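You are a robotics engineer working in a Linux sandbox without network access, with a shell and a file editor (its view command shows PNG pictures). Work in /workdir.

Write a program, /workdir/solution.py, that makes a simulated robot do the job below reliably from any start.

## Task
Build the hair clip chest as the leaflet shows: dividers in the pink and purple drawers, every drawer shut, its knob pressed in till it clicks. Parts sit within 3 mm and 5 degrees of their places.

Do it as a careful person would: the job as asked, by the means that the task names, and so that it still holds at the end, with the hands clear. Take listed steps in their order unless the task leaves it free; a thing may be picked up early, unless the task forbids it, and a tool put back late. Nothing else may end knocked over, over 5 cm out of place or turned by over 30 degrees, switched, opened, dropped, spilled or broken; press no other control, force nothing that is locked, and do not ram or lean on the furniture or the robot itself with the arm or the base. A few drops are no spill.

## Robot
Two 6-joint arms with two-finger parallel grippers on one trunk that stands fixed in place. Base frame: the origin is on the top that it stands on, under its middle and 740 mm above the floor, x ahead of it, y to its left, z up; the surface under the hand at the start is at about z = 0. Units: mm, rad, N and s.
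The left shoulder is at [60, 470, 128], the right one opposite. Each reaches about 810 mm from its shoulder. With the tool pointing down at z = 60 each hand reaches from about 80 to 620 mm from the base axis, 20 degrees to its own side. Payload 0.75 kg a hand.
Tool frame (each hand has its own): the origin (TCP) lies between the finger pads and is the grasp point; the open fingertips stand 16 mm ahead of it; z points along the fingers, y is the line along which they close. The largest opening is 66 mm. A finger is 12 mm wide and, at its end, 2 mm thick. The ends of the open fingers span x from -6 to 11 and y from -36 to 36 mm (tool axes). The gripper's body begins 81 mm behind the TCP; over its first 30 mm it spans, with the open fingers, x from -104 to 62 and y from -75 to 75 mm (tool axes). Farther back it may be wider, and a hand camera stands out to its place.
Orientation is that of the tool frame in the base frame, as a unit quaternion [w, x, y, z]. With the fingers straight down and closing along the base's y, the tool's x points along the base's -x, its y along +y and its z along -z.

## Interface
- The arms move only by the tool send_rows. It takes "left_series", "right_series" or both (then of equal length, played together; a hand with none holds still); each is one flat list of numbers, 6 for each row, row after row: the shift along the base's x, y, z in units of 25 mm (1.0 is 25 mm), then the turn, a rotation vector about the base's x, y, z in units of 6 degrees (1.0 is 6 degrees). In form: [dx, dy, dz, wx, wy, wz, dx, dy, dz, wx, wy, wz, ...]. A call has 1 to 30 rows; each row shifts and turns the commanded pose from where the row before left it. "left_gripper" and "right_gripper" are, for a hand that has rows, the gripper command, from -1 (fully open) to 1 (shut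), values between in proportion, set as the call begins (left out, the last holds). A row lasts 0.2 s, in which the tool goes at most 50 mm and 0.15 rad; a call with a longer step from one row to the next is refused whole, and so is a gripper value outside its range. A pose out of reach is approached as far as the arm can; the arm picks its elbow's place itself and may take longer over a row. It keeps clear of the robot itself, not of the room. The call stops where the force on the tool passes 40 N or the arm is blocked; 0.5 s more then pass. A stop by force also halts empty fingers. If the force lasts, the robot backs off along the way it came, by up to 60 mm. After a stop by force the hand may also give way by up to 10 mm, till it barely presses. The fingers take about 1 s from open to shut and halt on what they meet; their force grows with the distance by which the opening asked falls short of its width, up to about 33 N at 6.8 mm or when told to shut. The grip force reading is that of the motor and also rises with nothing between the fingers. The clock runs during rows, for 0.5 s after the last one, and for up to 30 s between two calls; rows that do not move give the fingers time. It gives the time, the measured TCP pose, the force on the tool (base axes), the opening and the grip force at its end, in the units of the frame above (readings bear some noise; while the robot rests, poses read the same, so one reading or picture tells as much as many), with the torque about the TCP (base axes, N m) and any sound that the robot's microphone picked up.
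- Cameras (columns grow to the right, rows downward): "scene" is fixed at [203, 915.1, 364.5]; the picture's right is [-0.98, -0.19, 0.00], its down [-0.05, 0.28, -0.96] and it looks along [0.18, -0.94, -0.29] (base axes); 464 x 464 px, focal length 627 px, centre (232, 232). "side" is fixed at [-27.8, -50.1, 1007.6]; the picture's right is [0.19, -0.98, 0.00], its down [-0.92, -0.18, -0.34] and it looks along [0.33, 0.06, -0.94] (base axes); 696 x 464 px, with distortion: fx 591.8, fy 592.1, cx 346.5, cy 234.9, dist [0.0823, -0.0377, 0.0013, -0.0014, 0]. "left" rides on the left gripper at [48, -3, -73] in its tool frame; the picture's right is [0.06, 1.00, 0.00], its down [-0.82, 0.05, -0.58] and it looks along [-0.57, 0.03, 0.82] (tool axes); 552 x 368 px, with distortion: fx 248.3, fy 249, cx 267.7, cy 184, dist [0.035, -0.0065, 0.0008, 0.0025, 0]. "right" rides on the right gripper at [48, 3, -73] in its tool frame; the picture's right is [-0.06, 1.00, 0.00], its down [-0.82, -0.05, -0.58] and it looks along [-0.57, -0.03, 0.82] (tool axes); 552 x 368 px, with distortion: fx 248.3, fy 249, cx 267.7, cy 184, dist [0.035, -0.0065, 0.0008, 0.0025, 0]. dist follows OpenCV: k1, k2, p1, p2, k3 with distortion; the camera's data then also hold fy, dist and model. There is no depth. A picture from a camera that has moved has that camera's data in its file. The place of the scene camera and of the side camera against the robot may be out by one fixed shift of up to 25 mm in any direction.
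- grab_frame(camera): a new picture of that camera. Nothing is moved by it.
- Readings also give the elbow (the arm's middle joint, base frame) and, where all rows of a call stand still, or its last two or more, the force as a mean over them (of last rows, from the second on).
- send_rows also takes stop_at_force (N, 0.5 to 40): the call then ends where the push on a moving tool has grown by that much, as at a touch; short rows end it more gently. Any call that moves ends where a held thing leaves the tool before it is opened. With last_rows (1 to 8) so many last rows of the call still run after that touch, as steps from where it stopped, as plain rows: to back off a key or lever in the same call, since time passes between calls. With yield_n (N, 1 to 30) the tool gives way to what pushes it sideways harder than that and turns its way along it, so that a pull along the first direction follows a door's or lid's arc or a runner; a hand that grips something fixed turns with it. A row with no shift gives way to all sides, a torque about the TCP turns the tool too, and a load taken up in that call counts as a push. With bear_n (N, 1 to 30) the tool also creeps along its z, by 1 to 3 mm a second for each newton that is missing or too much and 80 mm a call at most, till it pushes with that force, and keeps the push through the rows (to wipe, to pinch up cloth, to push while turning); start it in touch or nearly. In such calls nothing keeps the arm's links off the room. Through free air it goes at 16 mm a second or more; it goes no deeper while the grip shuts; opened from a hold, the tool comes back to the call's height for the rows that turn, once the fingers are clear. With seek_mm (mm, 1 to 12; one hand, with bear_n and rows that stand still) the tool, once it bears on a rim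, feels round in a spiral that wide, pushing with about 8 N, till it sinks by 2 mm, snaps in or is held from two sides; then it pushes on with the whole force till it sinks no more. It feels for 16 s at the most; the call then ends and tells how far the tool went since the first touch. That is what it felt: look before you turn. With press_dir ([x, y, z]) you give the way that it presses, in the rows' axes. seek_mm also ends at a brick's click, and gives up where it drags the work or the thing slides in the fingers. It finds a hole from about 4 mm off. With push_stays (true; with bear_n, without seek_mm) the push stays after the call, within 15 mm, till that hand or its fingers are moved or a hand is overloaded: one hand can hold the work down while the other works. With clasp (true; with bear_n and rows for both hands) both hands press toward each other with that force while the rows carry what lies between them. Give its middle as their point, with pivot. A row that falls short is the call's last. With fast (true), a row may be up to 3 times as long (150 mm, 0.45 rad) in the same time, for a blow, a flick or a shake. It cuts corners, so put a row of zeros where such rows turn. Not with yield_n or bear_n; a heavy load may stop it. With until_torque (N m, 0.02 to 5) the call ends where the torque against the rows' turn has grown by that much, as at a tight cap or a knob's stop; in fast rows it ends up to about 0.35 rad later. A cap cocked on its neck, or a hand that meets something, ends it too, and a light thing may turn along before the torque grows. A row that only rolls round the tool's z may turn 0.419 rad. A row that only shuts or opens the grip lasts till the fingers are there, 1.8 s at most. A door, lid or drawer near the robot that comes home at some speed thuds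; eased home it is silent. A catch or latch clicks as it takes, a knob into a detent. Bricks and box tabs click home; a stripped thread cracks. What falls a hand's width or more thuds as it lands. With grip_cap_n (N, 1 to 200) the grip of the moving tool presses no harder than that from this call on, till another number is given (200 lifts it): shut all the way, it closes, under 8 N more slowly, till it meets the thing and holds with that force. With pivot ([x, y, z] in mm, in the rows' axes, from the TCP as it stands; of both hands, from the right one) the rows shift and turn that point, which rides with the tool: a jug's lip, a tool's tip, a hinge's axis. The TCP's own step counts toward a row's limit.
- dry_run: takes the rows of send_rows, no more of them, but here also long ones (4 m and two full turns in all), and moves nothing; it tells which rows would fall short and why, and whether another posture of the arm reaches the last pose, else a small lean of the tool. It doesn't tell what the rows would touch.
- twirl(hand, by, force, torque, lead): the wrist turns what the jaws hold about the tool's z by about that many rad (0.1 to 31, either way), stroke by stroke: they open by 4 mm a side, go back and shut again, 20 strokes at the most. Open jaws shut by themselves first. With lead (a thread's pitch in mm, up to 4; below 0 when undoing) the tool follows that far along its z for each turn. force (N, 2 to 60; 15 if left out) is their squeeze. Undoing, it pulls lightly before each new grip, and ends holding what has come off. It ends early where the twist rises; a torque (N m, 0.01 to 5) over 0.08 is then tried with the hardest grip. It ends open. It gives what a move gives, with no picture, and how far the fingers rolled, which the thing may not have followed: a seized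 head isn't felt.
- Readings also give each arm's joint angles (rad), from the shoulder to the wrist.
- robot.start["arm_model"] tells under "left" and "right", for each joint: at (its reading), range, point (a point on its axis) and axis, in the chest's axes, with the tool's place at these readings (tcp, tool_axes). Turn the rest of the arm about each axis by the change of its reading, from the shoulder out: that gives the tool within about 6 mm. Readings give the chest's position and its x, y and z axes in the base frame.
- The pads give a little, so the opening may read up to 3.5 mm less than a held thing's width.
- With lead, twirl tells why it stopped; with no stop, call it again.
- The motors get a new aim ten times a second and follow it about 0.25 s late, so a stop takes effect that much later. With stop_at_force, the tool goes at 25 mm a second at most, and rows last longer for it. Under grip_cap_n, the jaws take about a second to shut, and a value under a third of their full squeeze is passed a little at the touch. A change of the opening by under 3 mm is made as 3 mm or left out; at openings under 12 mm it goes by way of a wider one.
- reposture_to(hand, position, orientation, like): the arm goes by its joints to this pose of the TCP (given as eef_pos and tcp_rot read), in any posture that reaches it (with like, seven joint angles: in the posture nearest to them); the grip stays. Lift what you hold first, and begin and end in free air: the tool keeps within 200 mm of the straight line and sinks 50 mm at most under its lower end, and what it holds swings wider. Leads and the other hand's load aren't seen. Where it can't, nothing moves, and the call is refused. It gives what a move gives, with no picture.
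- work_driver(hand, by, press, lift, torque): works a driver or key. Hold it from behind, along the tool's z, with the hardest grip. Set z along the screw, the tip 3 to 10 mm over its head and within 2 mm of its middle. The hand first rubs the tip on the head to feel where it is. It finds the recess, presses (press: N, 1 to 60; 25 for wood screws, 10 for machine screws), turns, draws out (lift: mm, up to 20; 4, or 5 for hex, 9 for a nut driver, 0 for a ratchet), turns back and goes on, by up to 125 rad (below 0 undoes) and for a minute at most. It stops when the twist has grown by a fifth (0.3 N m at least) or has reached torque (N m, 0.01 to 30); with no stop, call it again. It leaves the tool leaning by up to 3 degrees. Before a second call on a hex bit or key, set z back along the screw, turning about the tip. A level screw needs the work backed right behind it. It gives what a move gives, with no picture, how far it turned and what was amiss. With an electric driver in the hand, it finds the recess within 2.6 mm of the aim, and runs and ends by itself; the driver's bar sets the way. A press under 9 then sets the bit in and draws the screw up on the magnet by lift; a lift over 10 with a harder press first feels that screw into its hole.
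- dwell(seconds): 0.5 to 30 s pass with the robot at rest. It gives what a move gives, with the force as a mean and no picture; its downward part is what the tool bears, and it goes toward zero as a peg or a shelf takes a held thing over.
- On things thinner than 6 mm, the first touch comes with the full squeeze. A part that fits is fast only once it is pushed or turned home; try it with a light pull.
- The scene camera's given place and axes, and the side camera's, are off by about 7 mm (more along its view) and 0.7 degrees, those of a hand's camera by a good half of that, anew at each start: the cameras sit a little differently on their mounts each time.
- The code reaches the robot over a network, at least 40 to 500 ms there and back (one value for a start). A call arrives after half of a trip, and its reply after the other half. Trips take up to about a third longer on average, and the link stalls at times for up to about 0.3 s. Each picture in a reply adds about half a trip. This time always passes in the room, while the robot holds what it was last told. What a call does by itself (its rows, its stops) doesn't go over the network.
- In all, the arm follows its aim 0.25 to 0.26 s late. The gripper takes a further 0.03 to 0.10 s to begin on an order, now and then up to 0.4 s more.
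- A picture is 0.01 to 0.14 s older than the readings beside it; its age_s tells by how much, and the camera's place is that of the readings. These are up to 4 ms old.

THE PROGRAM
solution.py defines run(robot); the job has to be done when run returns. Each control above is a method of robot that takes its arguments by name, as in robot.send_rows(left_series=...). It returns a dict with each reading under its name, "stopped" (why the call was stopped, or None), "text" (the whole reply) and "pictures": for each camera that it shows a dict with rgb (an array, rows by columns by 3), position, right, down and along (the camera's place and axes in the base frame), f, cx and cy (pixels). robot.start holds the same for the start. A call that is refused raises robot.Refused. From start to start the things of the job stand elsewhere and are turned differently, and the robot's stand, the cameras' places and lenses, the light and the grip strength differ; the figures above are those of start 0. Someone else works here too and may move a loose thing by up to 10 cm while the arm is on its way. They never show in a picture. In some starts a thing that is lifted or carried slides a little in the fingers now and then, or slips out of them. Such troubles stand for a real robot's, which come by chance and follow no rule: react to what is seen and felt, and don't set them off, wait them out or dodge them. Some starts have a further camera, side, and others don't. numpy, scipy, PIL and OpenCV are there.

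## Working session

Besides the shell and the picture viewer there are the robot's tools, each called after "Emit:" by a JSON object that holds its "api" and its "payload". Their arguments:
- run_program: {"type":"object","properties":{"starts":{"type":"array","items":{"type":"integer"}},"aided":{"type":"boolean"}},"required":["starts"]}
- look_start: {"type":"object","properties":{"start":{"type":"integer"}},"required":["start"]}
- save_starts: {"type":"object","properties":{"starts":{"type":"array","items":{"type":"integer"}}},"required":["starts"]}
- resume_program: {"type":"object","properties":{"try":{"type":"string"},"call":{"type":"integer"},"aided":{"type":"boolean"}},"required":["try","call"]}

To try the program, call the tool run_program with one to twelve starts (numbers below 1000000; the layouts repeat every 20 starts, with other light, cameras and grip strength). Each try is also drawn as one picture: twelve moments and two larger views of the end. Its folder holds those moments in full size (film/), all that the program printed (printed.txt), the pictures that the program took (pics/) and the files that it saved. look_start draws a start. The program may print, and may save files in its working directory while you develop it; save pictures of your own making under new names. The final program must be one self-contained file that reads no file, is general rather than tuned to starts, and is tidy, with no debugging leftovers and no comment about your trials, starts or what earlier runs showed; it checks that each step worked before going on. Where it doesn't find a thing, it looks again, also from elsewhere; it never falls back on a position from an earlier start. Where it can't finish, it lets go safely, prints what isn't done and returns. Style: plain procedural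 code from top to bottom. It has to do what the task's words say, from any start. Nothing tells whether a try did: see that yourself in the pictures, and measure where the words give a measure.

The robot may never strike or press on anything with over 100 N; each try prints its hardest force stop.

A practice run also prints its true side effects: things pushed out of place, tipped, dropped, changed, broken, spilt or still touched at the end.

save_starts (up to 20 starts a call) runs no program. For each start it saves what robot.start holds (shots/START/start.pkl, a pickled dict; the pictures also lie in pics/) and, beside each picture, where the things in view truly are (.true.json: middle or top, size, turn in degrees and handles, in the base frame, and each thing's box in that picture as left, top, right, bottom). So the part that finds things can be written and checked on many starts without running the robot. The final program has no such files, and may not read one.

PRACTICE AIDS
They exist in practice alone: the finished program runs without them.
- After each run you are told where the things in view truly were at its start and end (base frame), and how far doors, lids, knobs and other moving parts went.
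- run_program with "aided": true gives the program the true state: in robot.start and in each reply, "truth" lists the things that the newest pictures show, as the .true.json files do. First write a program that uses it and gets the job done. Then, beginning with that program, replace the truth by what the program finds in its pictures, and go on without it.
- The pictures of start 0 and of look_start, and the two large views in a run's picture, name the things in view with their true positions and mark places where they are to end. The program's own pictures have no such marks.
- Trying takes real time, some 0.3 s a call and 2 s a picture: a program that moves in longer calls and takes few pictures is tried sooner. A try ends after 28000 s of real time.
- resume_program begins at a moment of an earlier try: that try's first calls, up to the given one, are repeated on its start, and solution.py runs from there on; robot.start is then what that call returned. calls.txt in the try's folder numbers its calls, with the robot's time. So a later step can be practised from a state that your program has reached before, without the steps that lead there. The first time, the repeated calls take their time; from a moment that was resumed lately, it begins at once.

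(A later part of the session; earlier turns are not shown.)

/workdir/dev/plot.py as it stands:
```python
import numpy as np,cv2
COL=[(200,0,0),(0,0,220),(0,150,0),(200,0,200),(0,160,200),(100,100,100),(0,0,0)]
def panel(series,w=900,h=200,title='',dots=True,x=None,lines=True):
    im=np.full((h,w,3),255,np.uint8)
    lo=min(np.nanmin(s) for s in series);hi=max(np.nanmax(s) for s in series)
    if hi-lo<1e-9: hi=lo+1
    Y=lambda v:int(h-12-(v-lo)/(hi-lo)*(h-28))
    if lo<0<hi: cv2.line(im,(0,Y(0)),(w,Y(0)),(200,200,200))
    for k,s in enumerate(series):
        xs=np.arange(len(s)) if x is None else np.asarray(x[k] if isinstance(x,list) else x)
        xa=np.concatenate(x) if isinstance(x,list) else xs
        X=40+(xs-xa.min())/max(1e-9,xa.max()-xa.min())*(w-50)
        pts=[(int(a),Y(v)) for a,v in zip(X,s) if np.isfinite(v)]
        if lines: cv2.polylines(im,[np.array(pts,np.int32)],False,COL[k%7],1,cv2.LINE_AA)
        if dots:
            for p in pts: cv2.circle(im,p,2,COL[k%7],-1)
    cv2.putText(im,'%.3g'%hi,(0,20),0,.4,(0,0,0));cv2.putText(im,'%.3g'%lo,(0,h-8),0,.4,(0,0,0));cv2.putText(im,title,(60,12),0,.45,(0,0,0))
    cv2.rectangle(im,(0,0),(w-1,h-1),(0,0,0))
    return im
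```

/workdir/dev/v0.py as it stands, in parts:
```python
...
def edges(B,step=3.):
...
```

```bash
mkdir -p /workdir/src; cd /workdir; cat > src/a_geo.py <<'E'
"""Builds the hair clip chest in the order of its leaflet.

Every part has a model of its edges. The hand cameras fit these models, and one Kalman filter
keeps the parts' poses together with the errors of the arms' joints and the cameras' mounts.
Units are mm, rad and N unless a name says degrees; poses are 4 x 4 matrices.
"""
import cv2
import numpy as np
from scipy.spatial.transform import Rotation

X, Y, Z = np.eye(3)
DOWN = np.diag([-1.0, 1.0, -1.0, 1.0])


# ---------------------------------------------------------------- geometry

def pose(position=(0, 0, 0), turn=(0, 0, 0)):
    T = np.eye(4)
    T[:3, :3] = cv2.Rodrigues(np.array(turn, float))[0]
    T[:3, 3] = position
    return T


def shift(x=0.0, y=0.0, z=0.0):
    return pose((x, y, z))


def spin(axis, degrees):
    return pose(turn=axis * np.radians(degrees))


def inverse(T):
    out = np.eye(4)
    out[:3, :3] = T[:3, :3].T
    out[:3, 3] = -T[:3, :3].T @ T[:3, 3]
    return out


def carry(T, points):
    return np.asarray(points, float) @ T[:3, :3].T + T[:3, 3]


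def turn_of(T):
    return Rotation.from_matrix(T[:3, :3]).as_rotvec()


def nudge(T, step):
    """T after a small shift and turn in its own axes."""
    return T @ pose(step[:3], step[3:])


def step_to(A, B):
    """The shift and turn, in A's axes, that take A to B."""
    D = inverse(A) @ B
    return np.r_[D[:3, 3], turn_of(D)]


def adjoint(T):
    A = np.zeros((6, 6))
    A[:3, :3] = A[3:, 3:] = T[:3, :3]
    A[:3, 3:] = np.cross(T[:3, 3], T[:3, :3].T).T
    return A


def heading(T):
    return np.degrees(np.arctan2(T[1, 0], T[0, 0]))


def wrap(degrees):
    return (degrees + 180) % 360 - 180


def unit(v):
    return v / (np.linalg.norm(v, axis=-1, keepdims=True) + 1e-12)


def norm(v):
    return float(np.linalg.norm(v))
E
cat > src/b_arm.py <<'E'


# ---------------------------------------------------------------- arms

JOINTS = [0, 1, 3, 4, 5, 6]
STIFFNESS = np.array([43.0, 65.0, 110.0, 20.0, 30.0, 10.0])
arms = {}


def chain(hand, q):
    """The tool's pose, and the joints' axes and places, at the joint angles q."""
    arm = arms[hand]
    T = shift(z=arm["trunk"])
    axes, places = np.zeros((6, 3)), np.zeros((6, 3))
    for j in range(6):
        axes[j] = T[:3, :3] @ arm["axes"][j]
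        places[j] = carry(T, arm["places"][j])
        joint = pose(turn=arm["axes"][j] * (q[j] - arm["home"][j]))
        joint[:3, 3] = arm["places"][j] - joint[:3, :3] @ arm["places"][j]
        T = T @ joint
    return T @ arm["tool"], axes, places


def jacobian(hand, q):
    """The tool's pose, and how the joints shift and turn it in its own axes."""
    T, axes, places = chain(hand, q)
    return T, np.r_[(np.cross(axes, T[:3, 3] - places) @ T[:3, :3]).T, (axes @ T[:3, :3]).T]


def weight_torque(hand, q):
    """Roughly what the arm's own weight puts on each joint, in N m."""
    T, axes, p = chain(hand, q)
    masses = [(1, 0.79, (p[1] + 2 * p[2]) / 3), (2, 0.32, (p[2] + p[3]) / 2), (3, 0.41, (p[3] + p[4]) / 2),
              (4, 0.12, (p[4] + p[5]) / 2), (5, 0.7, carry(T, (-10, 0, -110)))]
    torque = np.zeros(6)
    for link, mass, middle in masses:
        torque[:link + 1] += mass * 0.00981 * (np.cross(middle - p, -Z) * axes).sum(1)[:link + 1]
    return torque


def joint_error(hand, q):
    return arms[hand]["offset"] + arms[hand]["flex"] * weight_torque(hand, q)


def true_joints(hand):
    return arms[hand]["q"] + joint_error(hand, arms[hand]["q"])


def tool(hand):
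    """Where the tool truly is, as far as the filter knows."""
    return chain(hand, true_joints(hand))[0]


def solve(hand, goal, q=None):
    """Joint angles that put the tool at goal (near q if given), or None."""
    if q is None:
        reach = carry(goal, (0, 0, -200)) - arms[hand]["places"][0]
        sign = arms[hand]["axes"][0][2]
        q = np.array([np.arctan2(reach[1], reach[0]) * sign, 0.1, 1.5, 0.0, 1.4, 0.0])
        across = inverse(chain(hand, q)[0]) @ goal
        roll = np.arctan2(across[1, 0] - across[0, 1], across[0, 0] + across[1, 1])
        q[5] = roll * jacobian(hand, q)[1][5, 5]
    q = q.copy()
    for _ in range(40):
        T, J = jacobian(hand, q)
        step = np.linalg.lstsq(J, step_to(T, goal), rcond=1e-7)[0]
        q += step / max(1.0, np.abs(step).max() / 0.3)
        if np.abs(step).max() < 1e-5:
            q[5] = (q[5] + np.pi) % (2 * np.pi) - np.pi
            return q if norm(step_to(T, goal)) < 0.1 else None
    return None


def read_pose(reply, hand):
    w, x, y, z = reply[hand + "_tcp_rot"]
    return pose(reply[hand + "_eef_pos"], Rotation.from_quat([x, y, z, w]).as_rotvec())


def take_readings(reply):
    """Joins the coarse joint readings and the finer pose reading of each arm."""
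    for hand, arm in arms.items():
        q = np.array(reply[hand + "_joint angles"])[JOINTS]
        T, J = jacobian(hand, q)
        weight = 1 / np.array([0.13] * 3 + [0.0008] * 3)
        A = np.r_[J * weight[:, None], np.eye(6) / 0.0006]
        b = np.r_[step_to(T, read_pose(reply, hand)) * weight, np.zeros(6)]
        arm["q"] = q + np.linalg.lstsq(A, b, rcond=None)[0]
        arm["width"] = reply[hand + "_width"]
        if reply["stopped"]:
            arm["command"] = chain(hand, arm["q"])[0]


def set_up_arms(start):
    for hand in ("left", "right"):
        model = start["arm_model"][hand]
        tip = pose(model["tcp"], turn_of(np.array(model["tool_axes"]).T))
        arms[hand] = dict(axes=unit(np.array(model["axis"])[JOINTS]), places=np.array(model["point"])[JOINTS],
                          home=np.array(model["at"])[JOINTS], limits=np.array(model["range"])[JOINTS],
                          tool=tip, trunk=round(start["chest position"][2]), offset=np.zeros(6), flex=np.zeros(6),
                          trim=np.zeros((2, 6)))
    take_readings(start)


def friction_band(hand, q):
    """How far the command has to lead each joint to move it backward and forward."""
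    load = weight_torque(hand, q)
    middle = np.array([0, -0.003, 0, 0, 0, 0]) * load
    half = np.array([0.003, 0.005, 0.007, 0.003, 0.005, 0.003]) + np.array([0, 0.0024, 0, 0, 0, 0]) * np.abs(load)
    return np.array([middle - half, middle + half]) + arms[hand]["trim"]


def send(robot, hand, commands, **options):
    """Sends joint commands as rows of tool steps. Returns the last reply."""
    arm = arms[hand]
    rows, last = [], arm["command"]
    for q in commands:
        T = chain(hand, q)[0]
        row = np.r_[(T[:3, 3] - last[:3, 3]) / 25, np.degrees(turn_of(T @ inverse(last))) / 6]
        pieces = int(max(norm(row[:3]) / 1.9, norm(row[3:]) / 1.35)) + 1
        rows += [row / pieces] * pieces
        last = T
    arm["command"] = last
    for first in range(0, len(rows), 30):
        series = [float(v) for v in np.ravel(rows[first:first + 30])]
        reply = robot.send_rows(**{hand + "_series": series}, **options)
        take_readings(reply)
        if reply["stopped"]:
            break
    return reply


def drive(robot, hand, path, hold=2):
    """Follows a path of joint readings, leading each joint by its friction, and relaxes at the end."""
    arm = arms[hand]
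    commands, last, sense = [], arm["q"], np.zeros(6)
    for q in path:
        band = friction_band(hand, q)
        sense = np.sign(q - last) * (np.abs(q - last) > 2e-4)
        last = np.where(sense != 0, q, last)
        commands.append(q + band.mean(0) + sense * (band[1] - band[0]) / 2)
    reply = send(robot, hand, commands + commands[-1:] * hold + [path[-1] + band.mean(0)])
    return reply, sense
E
cat > dev/t_move.py <<'E'
import pickle,time
def run(robot):
    s=robot.start;set_up_arms(s);log=[]
    for h,sg in(('left',1),('right',-1)):
        T=shift(250,sg*300,220)@DOWN;x,y,z,w=Rotation.from_matrix(T[:3,:3]).as_quat()
        take_readings(robot.reposture_to(hand=h,position=list(T[:3,3]),orientation=[w,x,y,z],like=s[h+'_joint angles']));arms[h]['command']=T
    rng=np.random.default_rng(2)
    for h,sg in(('left',1),('right',-1)):
      arm=arms[h]
      for k in range(16):
        q=None
        while q is None or q[2]<.2 or abs(q[5])>2.5 or q[1]<-.15:
            q=solve(h,shift(rng.uniform(200,440),sg*rng.uniform(0 if k%2 else 120,380),rng.uniform(130,200))@spin(Z,sg*rng.uniform(-90,30))@spin(Y,-rng.uniform(-10,45)*(k%2))@DOWN)
        goals=[q,q+rng.normal(0,.02,6),q+rng.normal(0,.02,6)]
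        for gi,g in enumerate(goals):
          for it in range(3 if gi else 1):
            q0=arm['q'].copy();n=int(np.abs(g-q0).max()/.08)+(3 if it==0 else 1)
            f=(1-np.cos(np.arange(1,n+1)/n*np.pi))/2
            t0=time.time();band=friction_band(h,g)
            r,sense=drive(robot,h,[q0+(g-q0)*a for a in f])
            log.append(dict(h=h,k=k,gi=gi,it=it,q0=q0,g=g,q=arm['q'].copy(),band=band,sense=sense,r=r,w=weight_torque(h,g),dt=time.time()-t0,n=n))
            if r['stopped']: print(r['stopped'])
            if it<2 and gi:
                e=g-arm['q']
                for j in range(6):
                    if sense[j] and (e[j]*sense[j]<0 or abs(arm['q'][j]-q0[j])>0 ): arm['trim'][int(sense[j]>0),j]+=e[j]*.7
        arm['trim']*=0
      drive(robot,h,[arm['q']+(solve(h,shift(250,sg*300,220)@DOWN)-arm['q'])*a for a in np.linspace(0,1,20)[1:]])
    pickle.dump(log,open('log.pkl','wb'))
E
cat src/a_geo.py src/b_arm.py dev/t_move.py > solution.py; python3 - <<'E'
import pickle,time
exec(open('/workdir/solution.py').read())
np.set_printoptions(precision=3,suppress=True)
s=pickle.load(open('/workdir/shots/0/start.pkl','rb'));set_up_arms(s)
for h in arms:
    print(arms[h]['q'],solve(h,tool(h)),chain(h,np.array([0,.1,1.5,0,1.4,0]))[0])
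    for a in(-170,-90,0,90,170): print(solve(h,shift(300,0,100)@spin(Z,a)@spin(Y,-45)@DOWN))
t=time.time();[solve(h,tool(h)) for i in range(10)];print(time.time()-t)
E
```

```text
[ 1.105  0.651  0.608 -0.     1.898  1.103] [ 1.105  0.651  0.608 -0.     1.898  1.103] [[ -0.99   -0.001   0.142 477.393]
 [ -0.001   1.     -0.    470.066]
 [ -0.142  -0.     -0.99  214.121]
 [  0.      0.      0.      1.   ]]
[ 0.866  1.002  0.563  0.712  1.941 -1.961]
[ 0.941  0.314  1.794  0.922  0.55  -1.322]
[ 1.364  0.531  1.434 -0.858  1.153  1.72 ]
None
None
[0.858 0.033 1.223 0.    1.896 0.857] [0.858 0.033 1.223 0.    1.896 0.857] [[  -0.99     0.001    0.142  477.27 ]
 [   0.001    1.       0.    -469.872]
 [  -0.142    0.      -0.99   214.053]
 [   0.       0.       0.       1.   ]]
None
None
[ 1.364  0.531  1.434 -0.858  1.153  1.721]
[ 0.94   0.315  1.793  0.922  0.55  -1.322]
[ 0.866  1.004  0.56   0.713  1.942 -1.96 ]
0.014484405517578125
```

Emit:
{"api": "run_program", "payload": {"starts": [3,7]}}

```text
start 3: the program ran to its end; ended at 476 s after 230 calls; force stops 0; side effects: none; picture: runs/008_start3/film.png
truly, at the start (base frame, mm): clip chest base middle [403.0, 19.0, 32.0], turned -83.0 degrees; chest tier middle [307.0, 385.0, 27.0], turned -90.0 degrees; chest tier middle [439.0, 385.0, 27.0], turned -90.0 degrees; chest top middle [454.0, 228.0, 22.0], turned -90.0 degrees; purple chest drawer middle [426.0, -240.0, 21.0], turned -95.0 degrees; white drawer divider middle [366.0, 283.0, 19.0], turned 0.0 degrees; purple chest drawer middle [314.0, -144.0, 21.0], turned -95.0 degrees; white drawer divider middle [366.0, 248.0, 19.0], turned 0.0 degrees; green chest drawer middle [299.0, -315.0, 21.0], turned -95.0 degrees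; green chest drawer middle [434.0, -154.0, 21.0], turned -95.0 degrees; pink chest drawer middle [307.0, -230.0, 21.0], turned -95.0 degrees; white drawer divider middle [366.0, 213.0, 19.0], turned 0.0 degrees; pink chest drawer middle [419.0, -326.0, 21.0], turned -95.0 degrees; white drawer divider middle [366.0, 178.0, 19.0], turned 0.0 degrees; drawer knob middle [275.0, 270.0, 16.0], turned 90.0 degrees; drawer knob middle [275.0, 230.0, 16.0], turned 90.0 degrees
truly, at the end (base frame, mm): clip chest base middle [403.0, 19.0, 32.0], turned -83.0 degrees; chest tier middle [307.0, 385.0, 27.0], turned -90.0 degrees; chest tier middle [439.0, 385.0, 27.0], turned -90.0 degrees; chest top middle [454.0, 228.0, 22.0], turned -90.0 degrees; purple chest drawer middle [426.0, -240.0, 21.0], turned -95.0 degrees; white drawer divider middle [366.0, 283.0, 19.0], turned 0.0 degrees; purple chest drawer middle [314.0, -144.0, 21.0], turned -95.0 degrees; white drawer divider middle [366.0, 248.0, 19.0], turned 0.0 degrees; green chest drawer middle [299.0, -315.0, 21.0], turned -95.0 degrees; green chest drawer middle [434.0, -154.0, 21.0], turned -95.0 degrees; pink chest drawer middle [307.0, -230.0, 21.0], turned -95.0 degrees; white drawer divider middle [366.0, 213.0, 19.0], turned 0.0 degrees; pink chest drawer middle [419.0, -326.0, 21.0], turned -95.0 degrees; white drawer divider middle [366.0, 178.0, 19.0], turned 0.0 degrees; drawer knob middle [275.0, 270.0, 16.0], turned 90.0 degrees; drawer knob middle [275.0, 230.0, 16.0], turned 90.0 degrees

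start 7: the program ran to its end; ended at 499 s after 230 calls; force stops 0; side effects: none; picture: runs/008_start7/film.png
truly, at the start (base frame, mm): clip chest base middle [382.0, 32.0, 32.0], turned -167.0 degrees; chest tier middle [307.0, 385.0, 27.0], turned -90.0 degrees; chest tier middle [439.0, 385.0, 27.0], turned -90.0 degrees; chest top middle [454.0, 228.0, 22.0], turned -90.0 degrees; purple chest drawer middle [421.0, -236.0, 21.0], turned -91.0 degrees; white drawer divider middle [366.0, 283.0, 19.0], turned 0.0 degrees; purple chest drawer middle [303.0, -148.0, 21.0], turned -91.0 degrees; white drawer divider middle [366.0, 248.0, 19.0], turned 0.0 degrees; green chest drawer middle [300.0, -320.0, 21.0], turned -91.0 degrees; green chest drawer middle [423.0, -150.0, 21.0], turned -91.0 degrees; pink chest drawer middle [301.0, -234.0, 21.0], turned -91.0 degrees; white drawer divider middle [366.0, 213.0, 19.0], turned 0.0 degrees; pink chest drawer middle [420.0, -322.0, 21.0], turned -91.0 degrees; white drawer divider middle [366.0, 178.0, 19.0], turned 0.0 degrees; drawer knob middle [275.0, 270.0, 16.0], turned 90.0 degrees; drawer knob middle [275.0, 230.0, 16.0], turned 90.0 degrees
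truly, at the end (base frame, mm): clip chest base middle [382.0, 32.0, 32.0], turned -167.0 degrees; chest tier middle [307.0, 385.0, 27.0], turned -90.0 degrees; chest tier middle [439.0, 385.0, 27.0], turned -90.0 degrees; chest top middle [454.0, 228.0, 22.0], turned -90.0 degrees; purple chest drawer middle [421.0, -236.0, 21.0], turned -91.0 degrees; white drawer divider middle [366.0, 283.0, 19.0], turned 0.0 degrees; purple chest drawer middle [303.0, -148.0, 21.0], turned -91.0 degrees; white drawer divider middle [366.0, 248.0, 19.0], turned 0.0 degrees; green chest drawer middle [300.0, -320.0, 21.0], turned -91.0 degrees; green chest drawer middle [423.0, -150.0, 21.0], turned -91.0 degrees; pink chest drawer middle [301.0, -234.0, 21.0], turned -91.0 degrees; white drawer divider middle [366.0, 213.0, 19.0], turned 0.0 degrees; pink chest drawer middle [420.0, -322.0, 21.0], turned -91.0 degrees; white drawer divider middle [366.0, 178.0, 19.0], turned 0.0 degrees; drawer knob middle [275.0, 270.0, 16.0], turned 90.0 degrees; drawer knob middle [275.0, 230.0, 16.0], turned 90.0 degrees
```

```bash
cd /workdir; cat > dev/an_move.py <<'E'
import pickle,sys
exec(open('/workdir/src/a_geo.py').read()+open('/workdir/src/b_arm.py').read())
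np.set_printoptions(precision=2,suppress=True,linewidth=200)
for run in sys.argv[1:]:
    L=pickle.load(open(f'runs/{run}/log.pkl','rb'));set_up_arms(pickle.load(open('shots/%s/start.pkl'%run.split('start')[1],'rb')))
    print(run,'dt',np.mean([l['dt'] for l in L]),np.mean([l['dt'] for l in L if l['gi']==0]),np.mean([l['n'] for l in L if l['gi']==0]))
    for h in arms:
        for gi,it in((0,0),(1,0),(1,1),(1,2)):
            S=[l for l in L if l['h']==h and min(l['gi'],1)==gi and l['it']==it]
            e=np.array([l['g']-l['q'] for l in S])*1e3;sn=np.array([l['sense'] for l in S])
            c=np.array([step_to(chain(h,l['q'])[0],chain(h,l['g'])[0]) for l in S])
            print(h,gi,it,'fwd',np.array([e[sn[:,j]>0,j].mean() for j in range(6)]),'bwd',np.array([e[sn[:,j]<0,j].mean() for j in range(6)]),'rms',e.std(0),'tcp',np.sqrt((c[:,:3]**2).mean(0)))
E
python3 dev/an_move.py 008_start3 008_start7 2>&1 | grep -v -i warn
```

```text
008_start3 dt 0.810215698821204 1.6053112149238586 13.71875
left 0 0 fwd [-0.62 -2.45 -8.21  0.4  -1.78  0.35] bwd [ 0.79  3.06 -7.17  1.19 -1.16  1.79] rms [1.34 3.66 3.41 1.64 2.6  2.57] tcp [1.97 1.22 2.74]
left 1 0 fwd [-0.42 -1.77 -9.34  0.27 -0.94  0.18] bwd [ 0.83  2.84 -4.45  0.91  0.44  1.42] rms [1.49 3.78 4.77 1.62 3.19 2.04] tcp [1.69 0.98 2.05]
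left 1 1 fwd [ 0.1  -0.62 -4.7  -0.33 -1.57  0.52] bwd [ 0.47  3.03 -2.82  0.86  1.55  1.89] rms [1.15 3.17 3.27 1.86 2.94 2.55] tcp [1.   0.56 1.64]
left 1 2 fwd [ 0.14  1.3  -4.04 -0.65 -1.57  0.81] bwd [ 0.44  1.34 -1.25  0.55 -0.01  1.41] rms [1.18 1.97 3.04 2.02 2.29 2.56] tcp [0.88 0.58 1.08]
right 0 0 fwd [ 1.78 -5.19 -1.99  0.11 -3.49  3.53] bwd [ 2.2  -2.22 -4.35 -0.09 -0.39  2.59] rms [1.29 2.94 3.44 2.28 2.7  2.72] tcp [1.73 1.48 2.87]
right 1 0 fwd [ 1.29 -5.34 -2.01  0.14 -2.48  1.67] bwd [ 2.53 -1.1  -3.14 -0.01 -2.54  3.56] rms [1.35 3.56 2.96 2.62 2.77 2.79] tcp [1.43 1.23 2.3 ]
right 1 1 fwd [ 0.14 -1.04  0.39  0.11 -2.6   0.59] bwd [ 2.51 -0.24 -0.76  1.36  0.16  1.62] rms [1.22 2.44 2.31 1.95 2.58 2.62] tcp [0.7  0.64 1.01]
right 1 2 fwd [-0.44 -1.58 -0.85  0.35 -1.8  -0.6 ] bwd [ 1.79 -0.25 -1.23  1.43  0.69 -0.11] rms [1.71 2.11 1.94 2.05 2.67 2.75] tcp [0.88 0.7  1.19]
008_start7 dt 0.8574569736208234 1.6553847342729568 13.71875
left 0 0 fwd [-4.11 -4.98 -5.81 -0.47  1.22 -1.37] bwd [ 0.22 -0.09 -6.19  2.52  1.59 -0.39] rms [2.98 3.58 4.02 2.17 2.52 2.84] tcp [1.53 1.16 3.58]
left 1 0 fwd [-1.29 -3.05 -6.44 -0.07 -0.82 -1.41] bwd [-0.68  0.69 -4.05  0.33  2.48  0.85] rms [2.12 3.21 3.71 1.84 3.64 3.03] tcp [1.28 1.1  2.22]
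left 1 1 fwd [-1.14 -2.9   2.31 -0.39 -1.89 -0.9 ] bwd [-0.08 -0.61 -1.44  1.42  1.41  0.21] rms [1.76 4.15 6.27 1.63 4.08 2.91] tcp [1.22 0.68 2.12]
left 1 2 fwd [-1.77 -0.71 -1.95  0.12 -1.82 -0.43] bwd [-0.28 -0.12 -0.64  1.35 -0.45 -0.87] rms [1.64 2.28 3.41 1.77 3.19 2.33] tcp [0.84 0.6  1.19]
right 0 0 fwd [ 0.45 -3.84 -3.9   0.54 -0.01 -0.79] bwd [ 1.18 -2.26 -8.14 -1.49 -0.26 -0.66] rms [2.31 3.65 5.35 2.1  4.12 2.53] tcp [2.03 1.63 3.11]
right 1 0 fwd [ 0.56 -5.81 -3.93 -1.8  -2.78 -0.57] bwd [ 0.53 -1.93 -2.85  0.08 -0.21  1.07] rms [1.78 3.76 4.7  2.76 3.5  2.99] tcp [1.9  0.93 2.68]
right 1 1 fwd [-0.39 -1.11 -4.17 -1.71 -1.23 -0.49] bwd [ 0.06 -0.01 -2.35  0.07  1.4   0.66] rms [1.87 2.79 3.76 2.08 3.11 3.25] tcp [1.27 1.11 1.46]
right 1 2 fwd [-0.03  0.01 -3.78 -0.33 -0.52  0.02] bwd [ 0.23  0.72 -1.7  -0.02  0.63  0.75] rms [1.32 2.6  3.89 2.51 2.85 3.3 ] tcp [0.83 0.82 1.08]
```

```bash
cd /workdir; cat > dev/an2.py <<'E'
import pickle,sys
exec(open('/workdir/src/a_geo.py').read()+open('/workdir/src/b_arm.py').read())
np.set_printoptions(precision=1,suppress=True,linewidth=200,floatmode='fixed',sign=' ')
run=sys.argv[1]
L=pickle.load(open(f'runs/{run}/log.pkl','rb'));set_up_arms(pickle.load(open('shots/%s/start.pkl'%run.split('start')[1],'rb')))
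for l in L[:28]:
    b=l['band'];c=b.mean(0)+l['sense']*(b[1]-b[0])/2
    print(l['k'],l['gi'],l['it'],' | '.join('%6.1f %5.1f %5.1f'%((l['q0']-l['g'])[j]*1e3 if l['gi'] else 0,c[j]*1e3,(l['q']-l['g'])[j]*1e3) for j in range(6)))
E
python3 dev/an2.py 008_start3
```

```text
0 0 0    0.0   3.0   0.1 |    0.0   2.2   4.6 |    0.0  -7.0   4.5 |    0.0   0.0   2.3 |    0.0  -5.0   2.0 |    0.0  -3.0  -0.7
0 1 0  -22.8   3.0   0.6 |   11.1 -29.8   1.5 |  -11.0   7.0   5.1 |   -3.3   3.0  -0.0 |   13.1  -5.0   0.5 |  -20.2   3.0   1.4
0 1 1    0.6  -3.0  -1.1 |    1.5 -30.8   0.8 |    5.1  -7.0   4.9 |   -0.0   0.0   0.3 |    0.5  -5.4  -1.1 |    1.4  -3.0   0.8
0 1 2   -1.1   2.6  -0.7 |    0.8 -31.3  -0.5 |    4.9 -10.4   2.1 |    0.3  -3.0   0.4 |   -1.1   5.0   0.8 |    0.8  -3.6  -2.0
0 2 0   28.4  -2.2   2.6 |   -0.5 -14.6  -1.2 |   33.4 -10.4   1.4 |   -3.1   3.0  -1.8 |   -8.3   5.0   0.0 |    6.7  -3.6  -0.5
0 2 1    2.6  -4.0   0.2 |   -1.2   2.2   5.1 |    1.4 -11.4  -0.6 |   -1.8   4.3   0.2 |    0.0   0.2   0.2 |   -0.5   2.0   0.8
0 2 2    0.2  -0.8  -0.0 |    5.1 -31.5  -0.0 |   -0.6   3.5   3.1 |    0.2  -3.0  -4.0 |    0.2   0.2   0.0 |    0.8  -3.2  -0.8
1 0 0    0.0  -3.0  -1.4 |    0.0   1.6   3.7 |    0.0  -7.0   7.0 |    0.0   3.0  -3.0 |    0.0  -5.0   0.9 |    0.0   3.0   3.8
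1 1 0   -8.0   3.0   2.8 |   -4.5   1.5   2.8 |   27.2  -7.0   6.2 |  -18.7   3.0  -0.3 |  -40.2   5.0   5.4 |   36.6  -3.0   1.7
1 1 1    2.8  -3.0  -0.9 |    2.8 -36.2  -4.1 |    6.2 -11.4   3.1 |   -0.3   3.2   1.3 |    5.4  -5.0  -2.8 |    1.7  -4.2  -1.3
1 1 2   -0.9   1.1  -1.2 |   -4.1  -0.4  -0.5 |    3.1 -13.5   1.6 |    1.3  -3.0  -0.7 |   -2.8   1.2   2.5 |   -1.3   3.0  -1.6
1 2 0   40.0  -2.4  -1.8 |   37.8 -32.2   2.0 |  -35.5   7.0   7.2 |   12.4  -3.0  -1.0 |   22.0  -3.0  -4.2 |  -48.8   3.0  -3.4
1 2 1   -1.8   1.1  -0.1 |    2.0 -33.6  -0.4 |    7.2 -13.5   0.8 |   -1.0   2.3  -4.8 |   -4.2   1.2   0.6 |   -3.4   5.4   5.9
1 2 2   -0.1   0.0   0.1 |   -0.4  -0.3   2.6 |    0.8 -14.1  -0.8 |   -4.8   5.6   0.0 |    0.6  -0.1   1.0 |    5.9  -3.3  -6.4
2 0 0    0.0  -3.0  -1.6 |    0.0   1.7   6.2 |    0.0  -7.0   3.8 |    0.0  -3.0  -0.4 |    0.0   5.0   4.1 |    0.0   3.0  -1.9
2 1 0    6.9  -3.0  -2.2 |    1.3 -34.7  -1.6 |  -32.2   7.0   7.2 |   14.9  -3.0  -0.9 |   25.7  -5.0  -2.4 |    9.4  -3.0  -3.3
2 1 1   -2.2   3.0  -1.1 |   -1.6   1.7   0.6 |    7.2  -7.0   7.1 |   -0.9   3.0   0.6 |   -2.4   5.0   0.0 |   -3.3   3.0  -3.7
2 1 2   -1.1   3.8   1.9 |    0.6 -33.6  -4.1 |    7.1 -11.9   3.9 |    0.6  -2.4  -1.2 |    0.0   0.8   1.3 |   -3.7   5.6   0.7
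2 2 0  -25.9   3.8   0.9 |    5.4 -33.3  -4.9 |   13.5 -11.9   3.1 |   21.0  -2.4  -1.2 |  -42.8   5.0   0.6 |  -31.2   5.6   0.3
2 2 1    0.9  -1.5   0.4 |   -4.9   1.3  -2.4 |    3.1 -14.1   2.7 |   -1.2   2.6  -1.2 |    0.6  -3.3  -5.8 |    0.3  -0.7   0.1
2 2 2    0.4  -1.8  -1.0 |   -2.4   3.0   3.0 |    2.7 -16.0  -0.3 |   -1.2   3.4   2.6 |   -5.8   4.6   4.4 |    0.1   2.3   0.0
3 0 0    0.0  -3.0  -0.1 |    0.0 -29.7   0.6 |    0.0   7.0   7.0 |    0.0   3.0  -0.4 |    0.0  -5.0  -2.5 |    0.0  -3.0   0.6
3 1 0    3.9  -3.0  -0.6 |    4.2 -29.7   1.8 |    9.1  -7.0   4.5 |  -13.4   3.0  -1.6 |   18.9  -5.0  -2.1 |   31.2  -3.0   1.2
3 1 1   -0.6   3.0  -0.9 |    1.8 -31.0  -5.2 |    4.5 -10.2   4.8 |   -1.6   4.1   1.8 |   -2.1   5.0   0.0 |    1.2  -3.8  -6.5
3 1 2   -0.9   3.6  -1.3 |   -5.2   2.3   0.9 |    4.8 -13.6   3.1 |    1.8  -3.0   2.3 |    0.0   0.7   1.1 |   -6.5   3.0  -6.7
3 2 0   43.5  -2.6  -0.8 |  -26.7   2.2  -0.6 |   -0.5  -3.3   7.0 |  -14.9   2.8  -1.6 |  -20.1   5.0  -0.8 |  -22.5   3.0  -0.4
3 2 1   -0.8   3.6   0.1 |   -0.6   2.6   0.2 |    7.0 -13.6   3.8 |   -1.6   4.0   0.8 |   -0.8   5.5  -0.6 |   -0.4   3.3  -1.5
3 2 2    0.1   0.8  -0.3 |    0.2 -27.9  -0.8 |    3.8 -16.3   0.5 |    0.8  -3.0  -0.1 |   -0.6   5.9   1.1 |   -1.5   4.4  -1.6
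```

```bash
cd /workdir; cat > dev/an3.py <<'E'
import pickle,sys
exec(open('/workdir/src/a_geo.py').read()+open('/workdir/src/b_arm.py').read())
np.set_printoptions(precision=2,suppress=True,linewidth=200)
for run in sys.argv[1:]:
  L=pickle.load(open(f'runs/{run}/log.pkl','rb'));set_up_arms(pickle.load(open('shots/%s/start.pkl'%run.split('start')[1],'rb')))
  for h in arms:
    A=[];B=[];W=[];D=[]
    for l in L:
        if l['h']!=h: continue
        r=l['r'];T,J=jacobian(h,l['q']);R=T[:3,:3]
        B.append(J[:3].T@(R.T@r[h+'_mean force'])/1000+J[3:].T@(R.T@r[h+'_wrist_torque']));A.append(l['g']+l['band'].mean(0)-l['q']);W.append(l['w'])
        D.append(l['q']-np.array(r[h+'_joint angles'])[JOINTS])
    A,B,W=map(np.array,(A,B,W));print(run,h,'fuse-raw',np.std(D,0)*1e3)
    for j in range(6):
        M=np.c_[A[:,j],W[:,j],np.ones(len(A))];x=np.linalg.lstsq(M,B[:,j],rcond=None)[0];print('  ',j,x,'res',(M@x-B[:,j]).std().round(3),'std',B[:,j].std().round(3))
E
python3 dev/an3.py 008_start3; cat > dev/t_move2.py <<'E'
import pickle,time
def run(robot):
    s=robot.start;set_up_arms(s);h='left';arm=arms[h]
    np.set_printoptions(precision=1,suppress=True,linewidth=200,floatmode='fixed',sign=' ')
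    T=shift(300,150,160)@spin(Z,10)@DOWN;x,y,z,w=Rotation.from_matrix(T[:3,:3]).as_quat()
    take_readings(robot.reposture_to(hand=h,position=list(T[:3,3]),orientation=[w,x,y,z],like=s[h+'_joint angles']));arm['command']=T
    g=solve(h,T);c=np.array([0,-.015,-.006,0,0,0]);e=np.eye(6)
    def go(name,seq):
        r=send(robot,h,[g+c+d for d in seq]);print(name,(arm['q']-g)*1e3,(np.array(r[h+'_joint angles'])[JOINTS]-g)*1e3,r[h+'_wrist_torque'])
    go('c',[e[0]*0]*3)
    for k in range(3):
        for sg in(1,-1): go('j5 %+d'%sg,[e[5]*sg*.015]*3)
    for k in range(2):
        for sg in(1,-1): go('j5,j1 %+d'%sg,[e[5]*sg*.015+e[1]*sg*.012]*3)
    for k in range(2):
        for sg in(1,-1): go('j5,j1,relax %+d'%sg,[e[5]*sg*.015+e[1]*sg*.012]*3+[e[5]*sg*.012])
    A=np.array([.013,.027,.018,.013,.015,.013])
    for k in range(3):
        for sg in(1,-1): go('all %+d'%sg,[A*sg]*3)
    for k in range(3):
        for sg in(1,-1): go('all relax %+d'%sg,[A*sg]*3+[A*0+sg*.01])
    for k in range(3):
        for sg in(1,-1): go('all slow %+d'%sg,[A*sg*f for f in np.linspace(-.5,1,8)]+[A*sg]*2)
E
cat src/a_geo.py src/b_arm.py dev/t_move2.py > solution.py
```

```text
Traceback (most recent call last):
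  File "/workdir/dev/an3.py", line 11, in <module>
    B.append(J[:3].T@(R.T@r[h+'_mean force'])/1000+J[3:].T@(R.T@r[h+'_wrist_torque']));A.append(l['g']+l['band'].mean(0)-l['q']);W.append(l['w'])
                          ~^^^^^^^^^^^^^^^^^
KeyError: 'left_mean force'
```

Emit:
{"api": "run_program", "payload": {"starts": [3]}}

```text
start 3: the program ran to its end; ended at 57 s after 34 calls; force stops 0; side effects: none; picture: runs/009_start3/film.png
truly, at the start (base frame, mm): clip chest base middle [403.0, 19.0, 32.0], turned -83.0 degrees; chest tier middle [307.0, 385.0, 27.0], turned -90.0 degrees; chest tier middle [439.0, 385.0, 27.0], turned -90.0 degrees; chest top middle [454.0, 228.0, 22.0], turned -90.0 degrees; purple chest drawer middle [426.0, -240.0, 21.0], turned -95.0 degrees; white drawer divider middle [366.0, 283.0, 19.0], turned 0.0 degrees; purple chest drawer middle [314.0, -144.0, 21.0], turned -95.0 degrees; white drawer divider middle [366.0, 248.0, 19.0], turned 0.0 degrees; green chest drawer middle [299.0, -315.0, 21.0], turned -95.0 degrees; green chest drawer middle [434.0, -154.0, 21.0], turned -95.0 degrees; pink chest drawer middle [307.0, -230.0, 21.0], turned -95.0 degrees; white drawer divider middle [366.0, 213.0, 19.0], turned 0.0 degrees; pink chest drawer middle [419.0, -326.0, 21.0], turned -95.0 degrees; white drawer divider middle [366.0, 178.0, 19.0], turned 0.0 degrees; drawer knob middle [275.0, 270.0, 16.0], turned 90.0 degrees; drawer knob middle [275.0, 230.0, 16.0], turned 90.0 degrees
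truly, at the end (base frame, mm): clip chest base middle [403.0, 19.0, 32.0], turned -83.0 degrees; chest tier middle [307.0, 385.0, 27.0], turned -90.0 degrees; chest tier middle [439.0, 385.0, 27.0], turned -90.0 degrees; chest top middle [454.0, 228.0, 22.0], turned -90.0 degrees; purple chest drawer middle [426.0, -240.0, 21.0], turned -95.0 degrees; white drawer divider middle [366.0, 283.0, 19.0], turned 0.0 degrees; purple chest drawer middle [314.0, -144.0, 21.0], turned -95.0 degrees; white drawer divider middle [366.0, 248.0, 19.0], turned 0.0 degrees; green chest drawer middle [299.0, -315.0, 21.0], turned -95.0 degrees; green chest drawer middle [434.0, -154.0, 21.0], turned -95.0 degrees; pink chest drawer middle [307.0, -230.0, 21.0], turned -95.0 degrees; white drawer divider middle [366.0, 213.0, 19.0], turned 0.0 degrees; pink chest drawer middle [419.0, -326.0, 21.0], turned -95.0 degrees; white drawer divider middle [366.0, 178.0, 19.0], turned 0.0 degrees; drawer knob middle [275.0, 270.0, 16.0], turned 90.0 degrees; drawer knob middle [275.0, 230.0, 16.0], turned 90.0 degrees
0  0.7 11.2] [-0.2  8.9  0.4  1.2  0.9 11.2] [-0.01, -0.01, 0.01]
j5,j1 -1 [  0.2   8.6  -0.0  -2.0   0.6 -11.8] [ -0.2   8.9   0.4  -2.8   0.9 -11.8] [-0.06, -0.09, 0.01]
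j5,j1,relax +1 [-0.1  8.3 -0.2 -0.9  0.7 14.0] [-0.2  8.9  0.4 -0.8  0.9 14.2] [-0.03, -0.05, 0.02]
j5,j1,relax -1 [ -0.1   7.2   0.1  -0.9   0.8 -14.0] [ -0.2   6.9   0.4  -0.8   0.9 -13.8] [-0.05, -0.07, -0.05]
j5,j1,relax +1 [ 0.3  7.2 -0.2 -1.0 -0.1 12.8] [-0.2  6.9  0.4 -0.8  0.9 13.2] [0.01, -0.02, 0.01]
j5,j1,relax -1 [ 0.7  6.8 -0.1 -1.0 -1.7 -9.7] [ 1.8  6.9  0.4 -0.8 -1.1 -9.8] [0.0, -0.04, 0.01]
all +1 [ 10.9  14.1  13.2  11.4  11.6   6.9] [  9.8  13.9  12.4  11.2  10.9   7.2] [-0.05, -0.11, -0.04]
all -1 [-10.4  -6.8 -12.9 -11.3  -9.7 -10.1] [-11.2  -7.1 -13.6 -10.8 -10.1  -9.8] [0.07, 0.12, 0.0]
all +1 [ 12.5  12.7  15.8  11.8   7.2  13.5] [ 11.8  12.9  16.4  11.2   7.9  13.2] [-0.1, -0.1, -0.01]
all -1 [ -9.2  -7.4 -11.4 -10.4 -10.2 -13.7] [ -9.2  -7.1 -11.6 -10.8 -10.1 -13.8] [0.07, 0.05, 0.02]
all +1 [ 14.4  13.1  10.7   7.7  12.7  16.4] [ 13.8  13.9  11.4   8.2  12.9  16.2] [-0.04, -0.05, -0.02]
all -1 [ -8.7  -6.3 -17.0  -9.3  -4.5 -11.6] [ -9.2  -7.1 -16.6  -9.8  -4.1 -11.8] [0.07, 0.1, 0.05]
all relax +1 [ 13.4  10.8  11.2   8.6  15.0   9.3] [ 13.8  10.9  11.4   9.2  14.9   9.2] [0.12, 0.04, 0.01]
all relax -1 [ -8.4 -12.4 -10.0 -10.8 -13.2  -8.1] [ -9.2 -12.1  -9.6 -10.8 -13.1  -7.8] [-0.03, 0.03, 0.01]
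all relax +1 [ 10.4  13.0  12.4   9.5  12.8  14.2] [  9.8  12.9  12.4   9.2  12.9  14.2] [0.11, 0.02, 0.05]
all relax -1 [ -9.7 -10.2  -8.1 -11.4 -14.9 -11.8] [ -9.2 -10.1  -8.6 -10.8 -15.1 -11.8] [-0.03, -0.01, -0.01]
all relax +1 [ 12.9  15.8   9.7   9.5  13.1  15.7] [ 11.8  15.9   9.4   9.2  12.9  16.2] [0.01, -0.02, 0.02]
all relax -1 [ -9.6  -6.2 -11.0 -11.4 -13.3 -10.5] [ -9.2  -7.1 -11.6 -10.8 -13.1  -9.8] [0.01, 0.02, -0.01]
all slow +1 [  8.8  15.9  11.1  13.3  10.6   9.5] [  7.8  15.9  11.4  13.2  10.9   9.2] [-0.09, -0.06, 0.01]
all slow -1 [-11.3  -2.9 -16.5  -9.6 -10.3 -14.4] [-11.2  -3.1 -16.6  -9.8 -10.1 -14.8] [-0.02, 0.0, 0.0]
all slow +1 [ 12.3  12.2  14.2   9.8   7.9   9.5] [ 11.8  12.9  14.4   9.2   7.9   9.2] [-0.05, -0.1, 0.02]
all slow -1 [ -9.5  -4.7 -17.1 -12.5 -11.8  -6.4] [ -9.2  -5.1 -16.6 -12.8 -11.1  -6.8] [0.08, 0.09, 0.02]
all slow +1 [ 11.5  15.3  12.8  13.3  11.2   9.0] [ 11.8  15.9  12.4  13.2  10.9   9.2] [-0.06, -0.03, -0.04]
all slow -1 [-11.6  -4.5 -16.2 -10.6 -12.8  -6.5] [-11.2  -5.1 -16.6 -10.8 -13.1  -6.8] [-0.01, 0.02, 0.0]
```

```bash
cd /workdir; head -14 runs/009_start3/printed.txt; sed -i "s/_mean force/_ft_force/" dev/an3.py; python3 dev/an3.py 008_start3; cat runs/005_start19/solution.py; cat dev/fr4.py | head -30
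```

```text
c [ 2.3 24.7 -3.2 -0.8  5.7 -2.5] [ 2.8 24.9 -2.6 -0.8  5.9 -2.8] [-0.13, -0.06, -0.03]
j5 +1 [ 2.6 19.7 -2.7 -1.0  5.1 10.9] [ 2.8 19.9 -2.6 -0.8  5.9 11.2] [0.04, 0.08, -0.01]
j5 -1 [ 2.1 17.6 -3.4 -0.8 -0.0 -6.6] [ 1.8 17.9 -2.6 -0.8  0.9 -6.8] [0.04, 0.05, 0.01]
j5 +1 [ 2.0 17.3 -2.6 -0.9 -1.0 16.1] [ 1.8 17.9 -2.6 -0.8 -1.1 16.2] [0.06, 0.11, -0.01]
j5 -1 [ -0.7  15.7  -1.6   2.4  -0.8 -13.7] [ -0.2  15.9  -1.6   2.2  -1.1 -13.8] [-0.04, -0.04, 0.05]
j5 +1 [-0.5 15.5 -1.6  1.9 -1.0 13.1] [-0.2 15.9 -1.6  2.2 -1.1 13.2] [0.06, 0.11, 0.0]
j5 -1 [-0.0 15.1  1.5  1.2 -4.3 -8.1] [-0.2 15.9  2.4  1.2 -4.1 -7.8] [-0.02, 0.03, 0.04]
j5,j1 +1 [-0.2 14.7  1.3  0.3 -0.6 10.6] [-0.2 13.9  0.4  1.2 -1.1 11.2] [-0.05, 0.0, -0.02]
j5,j1 -1 [ -0.1   9.2   0.6  -0.0   0.6 -13.3] [ -0.2   8.9   0.4  -0.8   0.9 -13.8] [-0.04, -0.06, 0.05]
j5,j1 +1 [-0.3  9.0  0.3  1.0  0.7 11.2] [-0.2  8.9  0.4  1.2  0.9 11.2] [-0.01, -0.01, 0.01]
j5,j1 -1 [  0.2   8.6  -0.0  -2.0   0.6 -11.8] [ -0.2   8.9   0.4  -2.8   0.9 -11.8] [-0.06, -0.09, 0.01]
j5,j1,relax +1 [-0.1  8.3 -0.2 -0.9  0.7 14.0] [-0.2  8.9  0.4 -0.8  0.9 14.2] [-0.03, -0.05, 0.02]
j5,j1,relax -1 [ -0.1   7.2   0.1  -0.9   0.8 -14.0] [ -0.2   6.9   0.4  -0.8   0.9 -13.8] [-0.05, -0.07, -0.05]
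j5,j1,relax +1 [ 0.3  7.2 -0.2 -1.0 -0.1 12.8] [-0.2  6.9  0.4 -0.8  0.9 13.2] [0.01, -0.02, 0.01]
008_start3 left fuse-raw [0.49 0.45 0.42 0.4  0.38 0.33]
   0 [-13.72  -0.    -0.01] res 0.233 std 0.234
   1 [ 1.53 -0.    0.1 ] res 0.374 std 0.374
   2 [-57.04  -0.24   0.34] res 0.663 std 0.699
   3 [ 6.04  0.26 -0.01] res 0.116 std 0.117
   4 [-24.35   0.11  -0.16] res 0.369 std 0.376
   5 [-1.36  2.24  0.  ] res 0.02 std 0.02
008_start3 right fuse-raw [0.44 0.49 0.41 0.37 0.36 0.3 ]
   0 [-25.33   0.     0.06] res 0.242 std 0.245
   1 [-20.99  -0.1    0.26] res 0.361 std 0.368
   2 [-67.38  -0.62   2.02] res 0.614 std 0.655
   3 [ 3.18  0.06 -0.01] res 0.1 std 0.1
   4 [-39.06  -0.1   -0.22] res 0.31 std 0.33
   5 [-0.17  2.03 -0.  ] res 0.023 std 0.023
import numpy as np, pickle, cv2, os, time
from scipy.spatial.transform import Rotation as Rot

def quat(q): return Rot.from_quat([q[1],q[2],q[3],q[0]]).as_matrix()
DOWN=np.diag([-1.,1,-1])
def Rz(d): return Rot.from_euler('z',d,degrees=True).as_matrix()
def Ry(d): return Rot.from_euler('y',d,degrees=True).as_matrix()
def run(robot):
    s=robot.start
    print(os.getcwd(), os.cpu_count(), [m for m in dir(robot) if not m.startswith('_')])
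    cmd={h:(np.array(s[h+'_eef_pos'],float),quat(s[h+'_tcp_rot'])) for h in('left','right')}
    log=[]
    def go(T,still=0):
        rows={};n=1
        for h,(p,R) in T.items():
            p0,R0=cmd[h]; w=Rot.from_matrix(R@R0.T).as_rotvec()
            n=int(max(n,np.ceil(np.linalg.norm(p-p0)/25),np.ceil(np.linalg.norm(w)/0.12)))
        kw={}
        for h,(p,R) in T.items():
            p0,R0=cmd[h]; w=Rot.from_matrix(R@R0.T).as_rotvec()
            kw[h+'_series']=(list((p-p0)/n/25)+list(np.degrees(w)/n/6))*n+[0]*6*still
            cmd[h]=(p,R)
        r=robot.send_rows(**kw)
        log.append((dict(cmd),r,still))
        return r
    T={'left':(np.array([250,120,160.]),DOWN),'right':(np.array([250,-120,160.]),Rz(45)@DOWN)}
    go(T); 
    for k in range(6): go(T,5)
    seq=[1]*10+[-1]*20+[1]*20+[-1]*10
    for ax in (2,0):
        for sg in seq:
            d=np.zeros(3); d[ax]=2*sg
            T={'left':(T['left'][0]+d,T['left'][1]),'right':(T['right'][0]+d*0.5,T['right'][1])}
            go(T)
    for k in range(5):
        go({h:(T[h][0]+[30,0,50],T[h][1]) for h in T})
        go(T)
    for k in range(5):
        go({h:(T[h][0],Rz(40)@T[h][1]) for h in T})
        go(T)
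    for k in range(5):
        go({h:(T[h][0]+[0,60*(1 if h=='left' else -1),0],T[h][1]) for h in T})
        go(T)
    pickle.dump((s['arm_model'],log),open('log.pkl','wb'))
from v0 import *
from fr1 import fk,J
for run in ['006_start18','006_start11','006_start5']:
    s,L=pickle.load(open(f'runs/{run}/log.pkl','rb'))
    for h in ['left','right']:
        A=[];T=[];S=[];qp=None;Q=[];EC=[];ET=[]
        for i,(hh,p,R,r,pic) in enumerate(L[:76]):
            if hh!=h: continue
            if any('reach' in k for k in r): break
            q=np.array(r[h+'_joint angles'])[J];P,Rq,Jm=fk(s['arm_model'][h],q)
            e=np.r_[p-P,logr(R@Rq.T)];lag=np.linalg.solve(Jm,e)
            tau=Jm.T@np.r_[np.array(r[h+'_mean force'] if h+'_mean force' in r else r[h+'_ft_force'])/1000,r[h+'_wrist_torque']]
            if qp is not None: A.append(lag);T.append(tau);S.append(q-qp);Q.append(q)
            C=inv(pose(P,Rq))@campose(pic);EC.append(np.r_[C[:3,3],1e3*logr(C[:3,:3])])
            ET.append(np.r_[P-r[h+'_eef_pos']])
            qp=q
        A=np.array(A);T=np.array(T);S=np.array(S)
        if len(A)<6: continue
        print(run,h,len(A),'K',np.array([np.polyfit(A[:,j],T[:,j],1)[0] for j in range(6)]),'corr',np.array([np.corrcoef(A[:,j],T[:,j])[0,1] for j in range(6)]))
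        print('   lag+',np.array([np.mean(A[S[:,j]>.05,j]) for j in range(6)])*1e3,np.array([np.std(A[S[:,j]>.05,j]) for j in range(6)])*1e3)
        print('   lag-',np.array([np.mean(A[S[:,j]<-.05,j]) for j in range(6)])*1e3,np.array([np.std(A[S[:,j]<-.05,j]) for j in range(6)])*1e3)
        print('   cam vs fk',np.mean(EC,0),np.std(EC,0),'tcp vs fk',np.std(ET,0))
s,L=pickle.load(open(f'runs/006_start11/log.pkl','rb'))
ims=[bright(l[4]['rgb'][:,:,::-1]) for l in L[76::2]];print([l[3]['left_width'] for l in L[76::2]],[l[3]['left_grasp_force'] for l in L[76::2]])
ims=[(255*(a/255)**.6).astype(np.uint8) for a in ims]
cv2.imwrite('v/a.jpg',np.vstack([np.hstack(ims[:3]),np.hstack(ims[3:])]))
```

```bash
cd /workdir; cat > dev/an4.py <<'E'
import pickle,sys
sys.path.insert(0,'dev')
exec(open('/workdir/src/a_geo.py').read()+open('/workdir/src/b_arm.py').read())
from plot import panel
np.set_printoptions(precision=1,suppress=True,linewidth=200)
M,L=pickle.load(open(f'runs/005_start19/log.pkl','rb'));set_up_arms(pickle.load(open('shots/19/start.pkl','rb')))
ims=[]
for h in arms:
    Q=[];C=[]
    for cmd,r,st in L:
        take_readings(r);T=np.eye(4);T[:3,3],T[:3,:3]=cmd[h];Q.append(arms[h]['q']);C.append(solve(h,T,Q[-1]))
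    Q=np.array(Q);C=np.array(C)
    ims.append(np.vstack([panel([(Q[:127,j]-Q[0,j])*1e3,(C[:127,j]-Q[0,j])*1e3],w=800,h=150,title=h+str(j)) for j in range(6)]))
    for a in(127,137,147): print(h,((C-Q)[a:a+10:2]*1e3).round(1).tolist())
cv2.imwrite('v/a.png',np.hstack(ims))
E
python3 dev/an4.py
```

```text
left [[-1.6, 22.1, -7.2, -0.7, -0.5, -2.1], [-2.3, 20.9, -5.3, -0.7, -0.5, -2.3], [-2.1, 20.3, -5.8, -0.9, -0.2, -2.2], [-2.3, 20.1, -7.0, -1.0, 1.5, -2.3], [-2.2, 21.9, -3.6, -1.2, -3.5, -2.3]]
left [[-7.2, -7.4, 2.3, 14.6, -12.4, -4.8], [-7.2, -6.1, 1.6, 16.5, -13.3, -5.2], [-9.9, -4.4, 0.1, 18.1, -12.0, -8.2], [-6.0, -3.1, 0.4, 14.7, -14.9, -4.7], [-6.8, -2.0, 2.6, 16.5, -14.9, -5.0]]
left [[-2.4, -6.3, 11.1, -1.5, -15.5, -4.9], [-3.1, -6.9, 14.0, -0.9, -17.6, -5.2], [-2.5, -5.4, 13.0, -1.9, -17.8, -5.6], [-5.8, -3.6, 9.4, -1.6, -16.9, -7.4], [-2.6, -5.4, 10.4, -1.0, -15.5, -5.0]]
right [[0.5, 12.9, -23.5, -6.9, 10.6, 0.7], [-1.5, 10.1, -19.4, -6.9, 9.0, -1.3], [0.3, 10.3, -24.3, -6.5, 10.5, -0.0], [2.1, 11.2, -21.3, -7.2, 10.5, 1.3], [1.3, 10.7, -23.4, -7.2, 10.9, 0.3]]
right [[5.7, -23.6, -6.8, -10.7, -2.0, -3.7], [3.4, -21.9, -6.8, -10.0, -2.1, -2.9], [4.0, -20.4, -7.2, -12.2, -0.1, -0.8], [3.8, -18.4, -10.6, -12.0, 3.0, -3.8], [4.1, -17.2, -9.7, -14.1, -2.1, 4.6]]
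right [[1.7, -19.8, -3.3, -9.8, 0.6, 5.5], [0.0, -19.4, -3.5, -9.8, -1.3, 2.7], [0.8, -20.8, -1.8, -9.7, -1.7, 3.0], [-1.2, -18.1, -4.5, -9.1, -0.9, 0.9], [-0.4, -20.7, -4.6, -9.0, 2.2, 2.5]]
```

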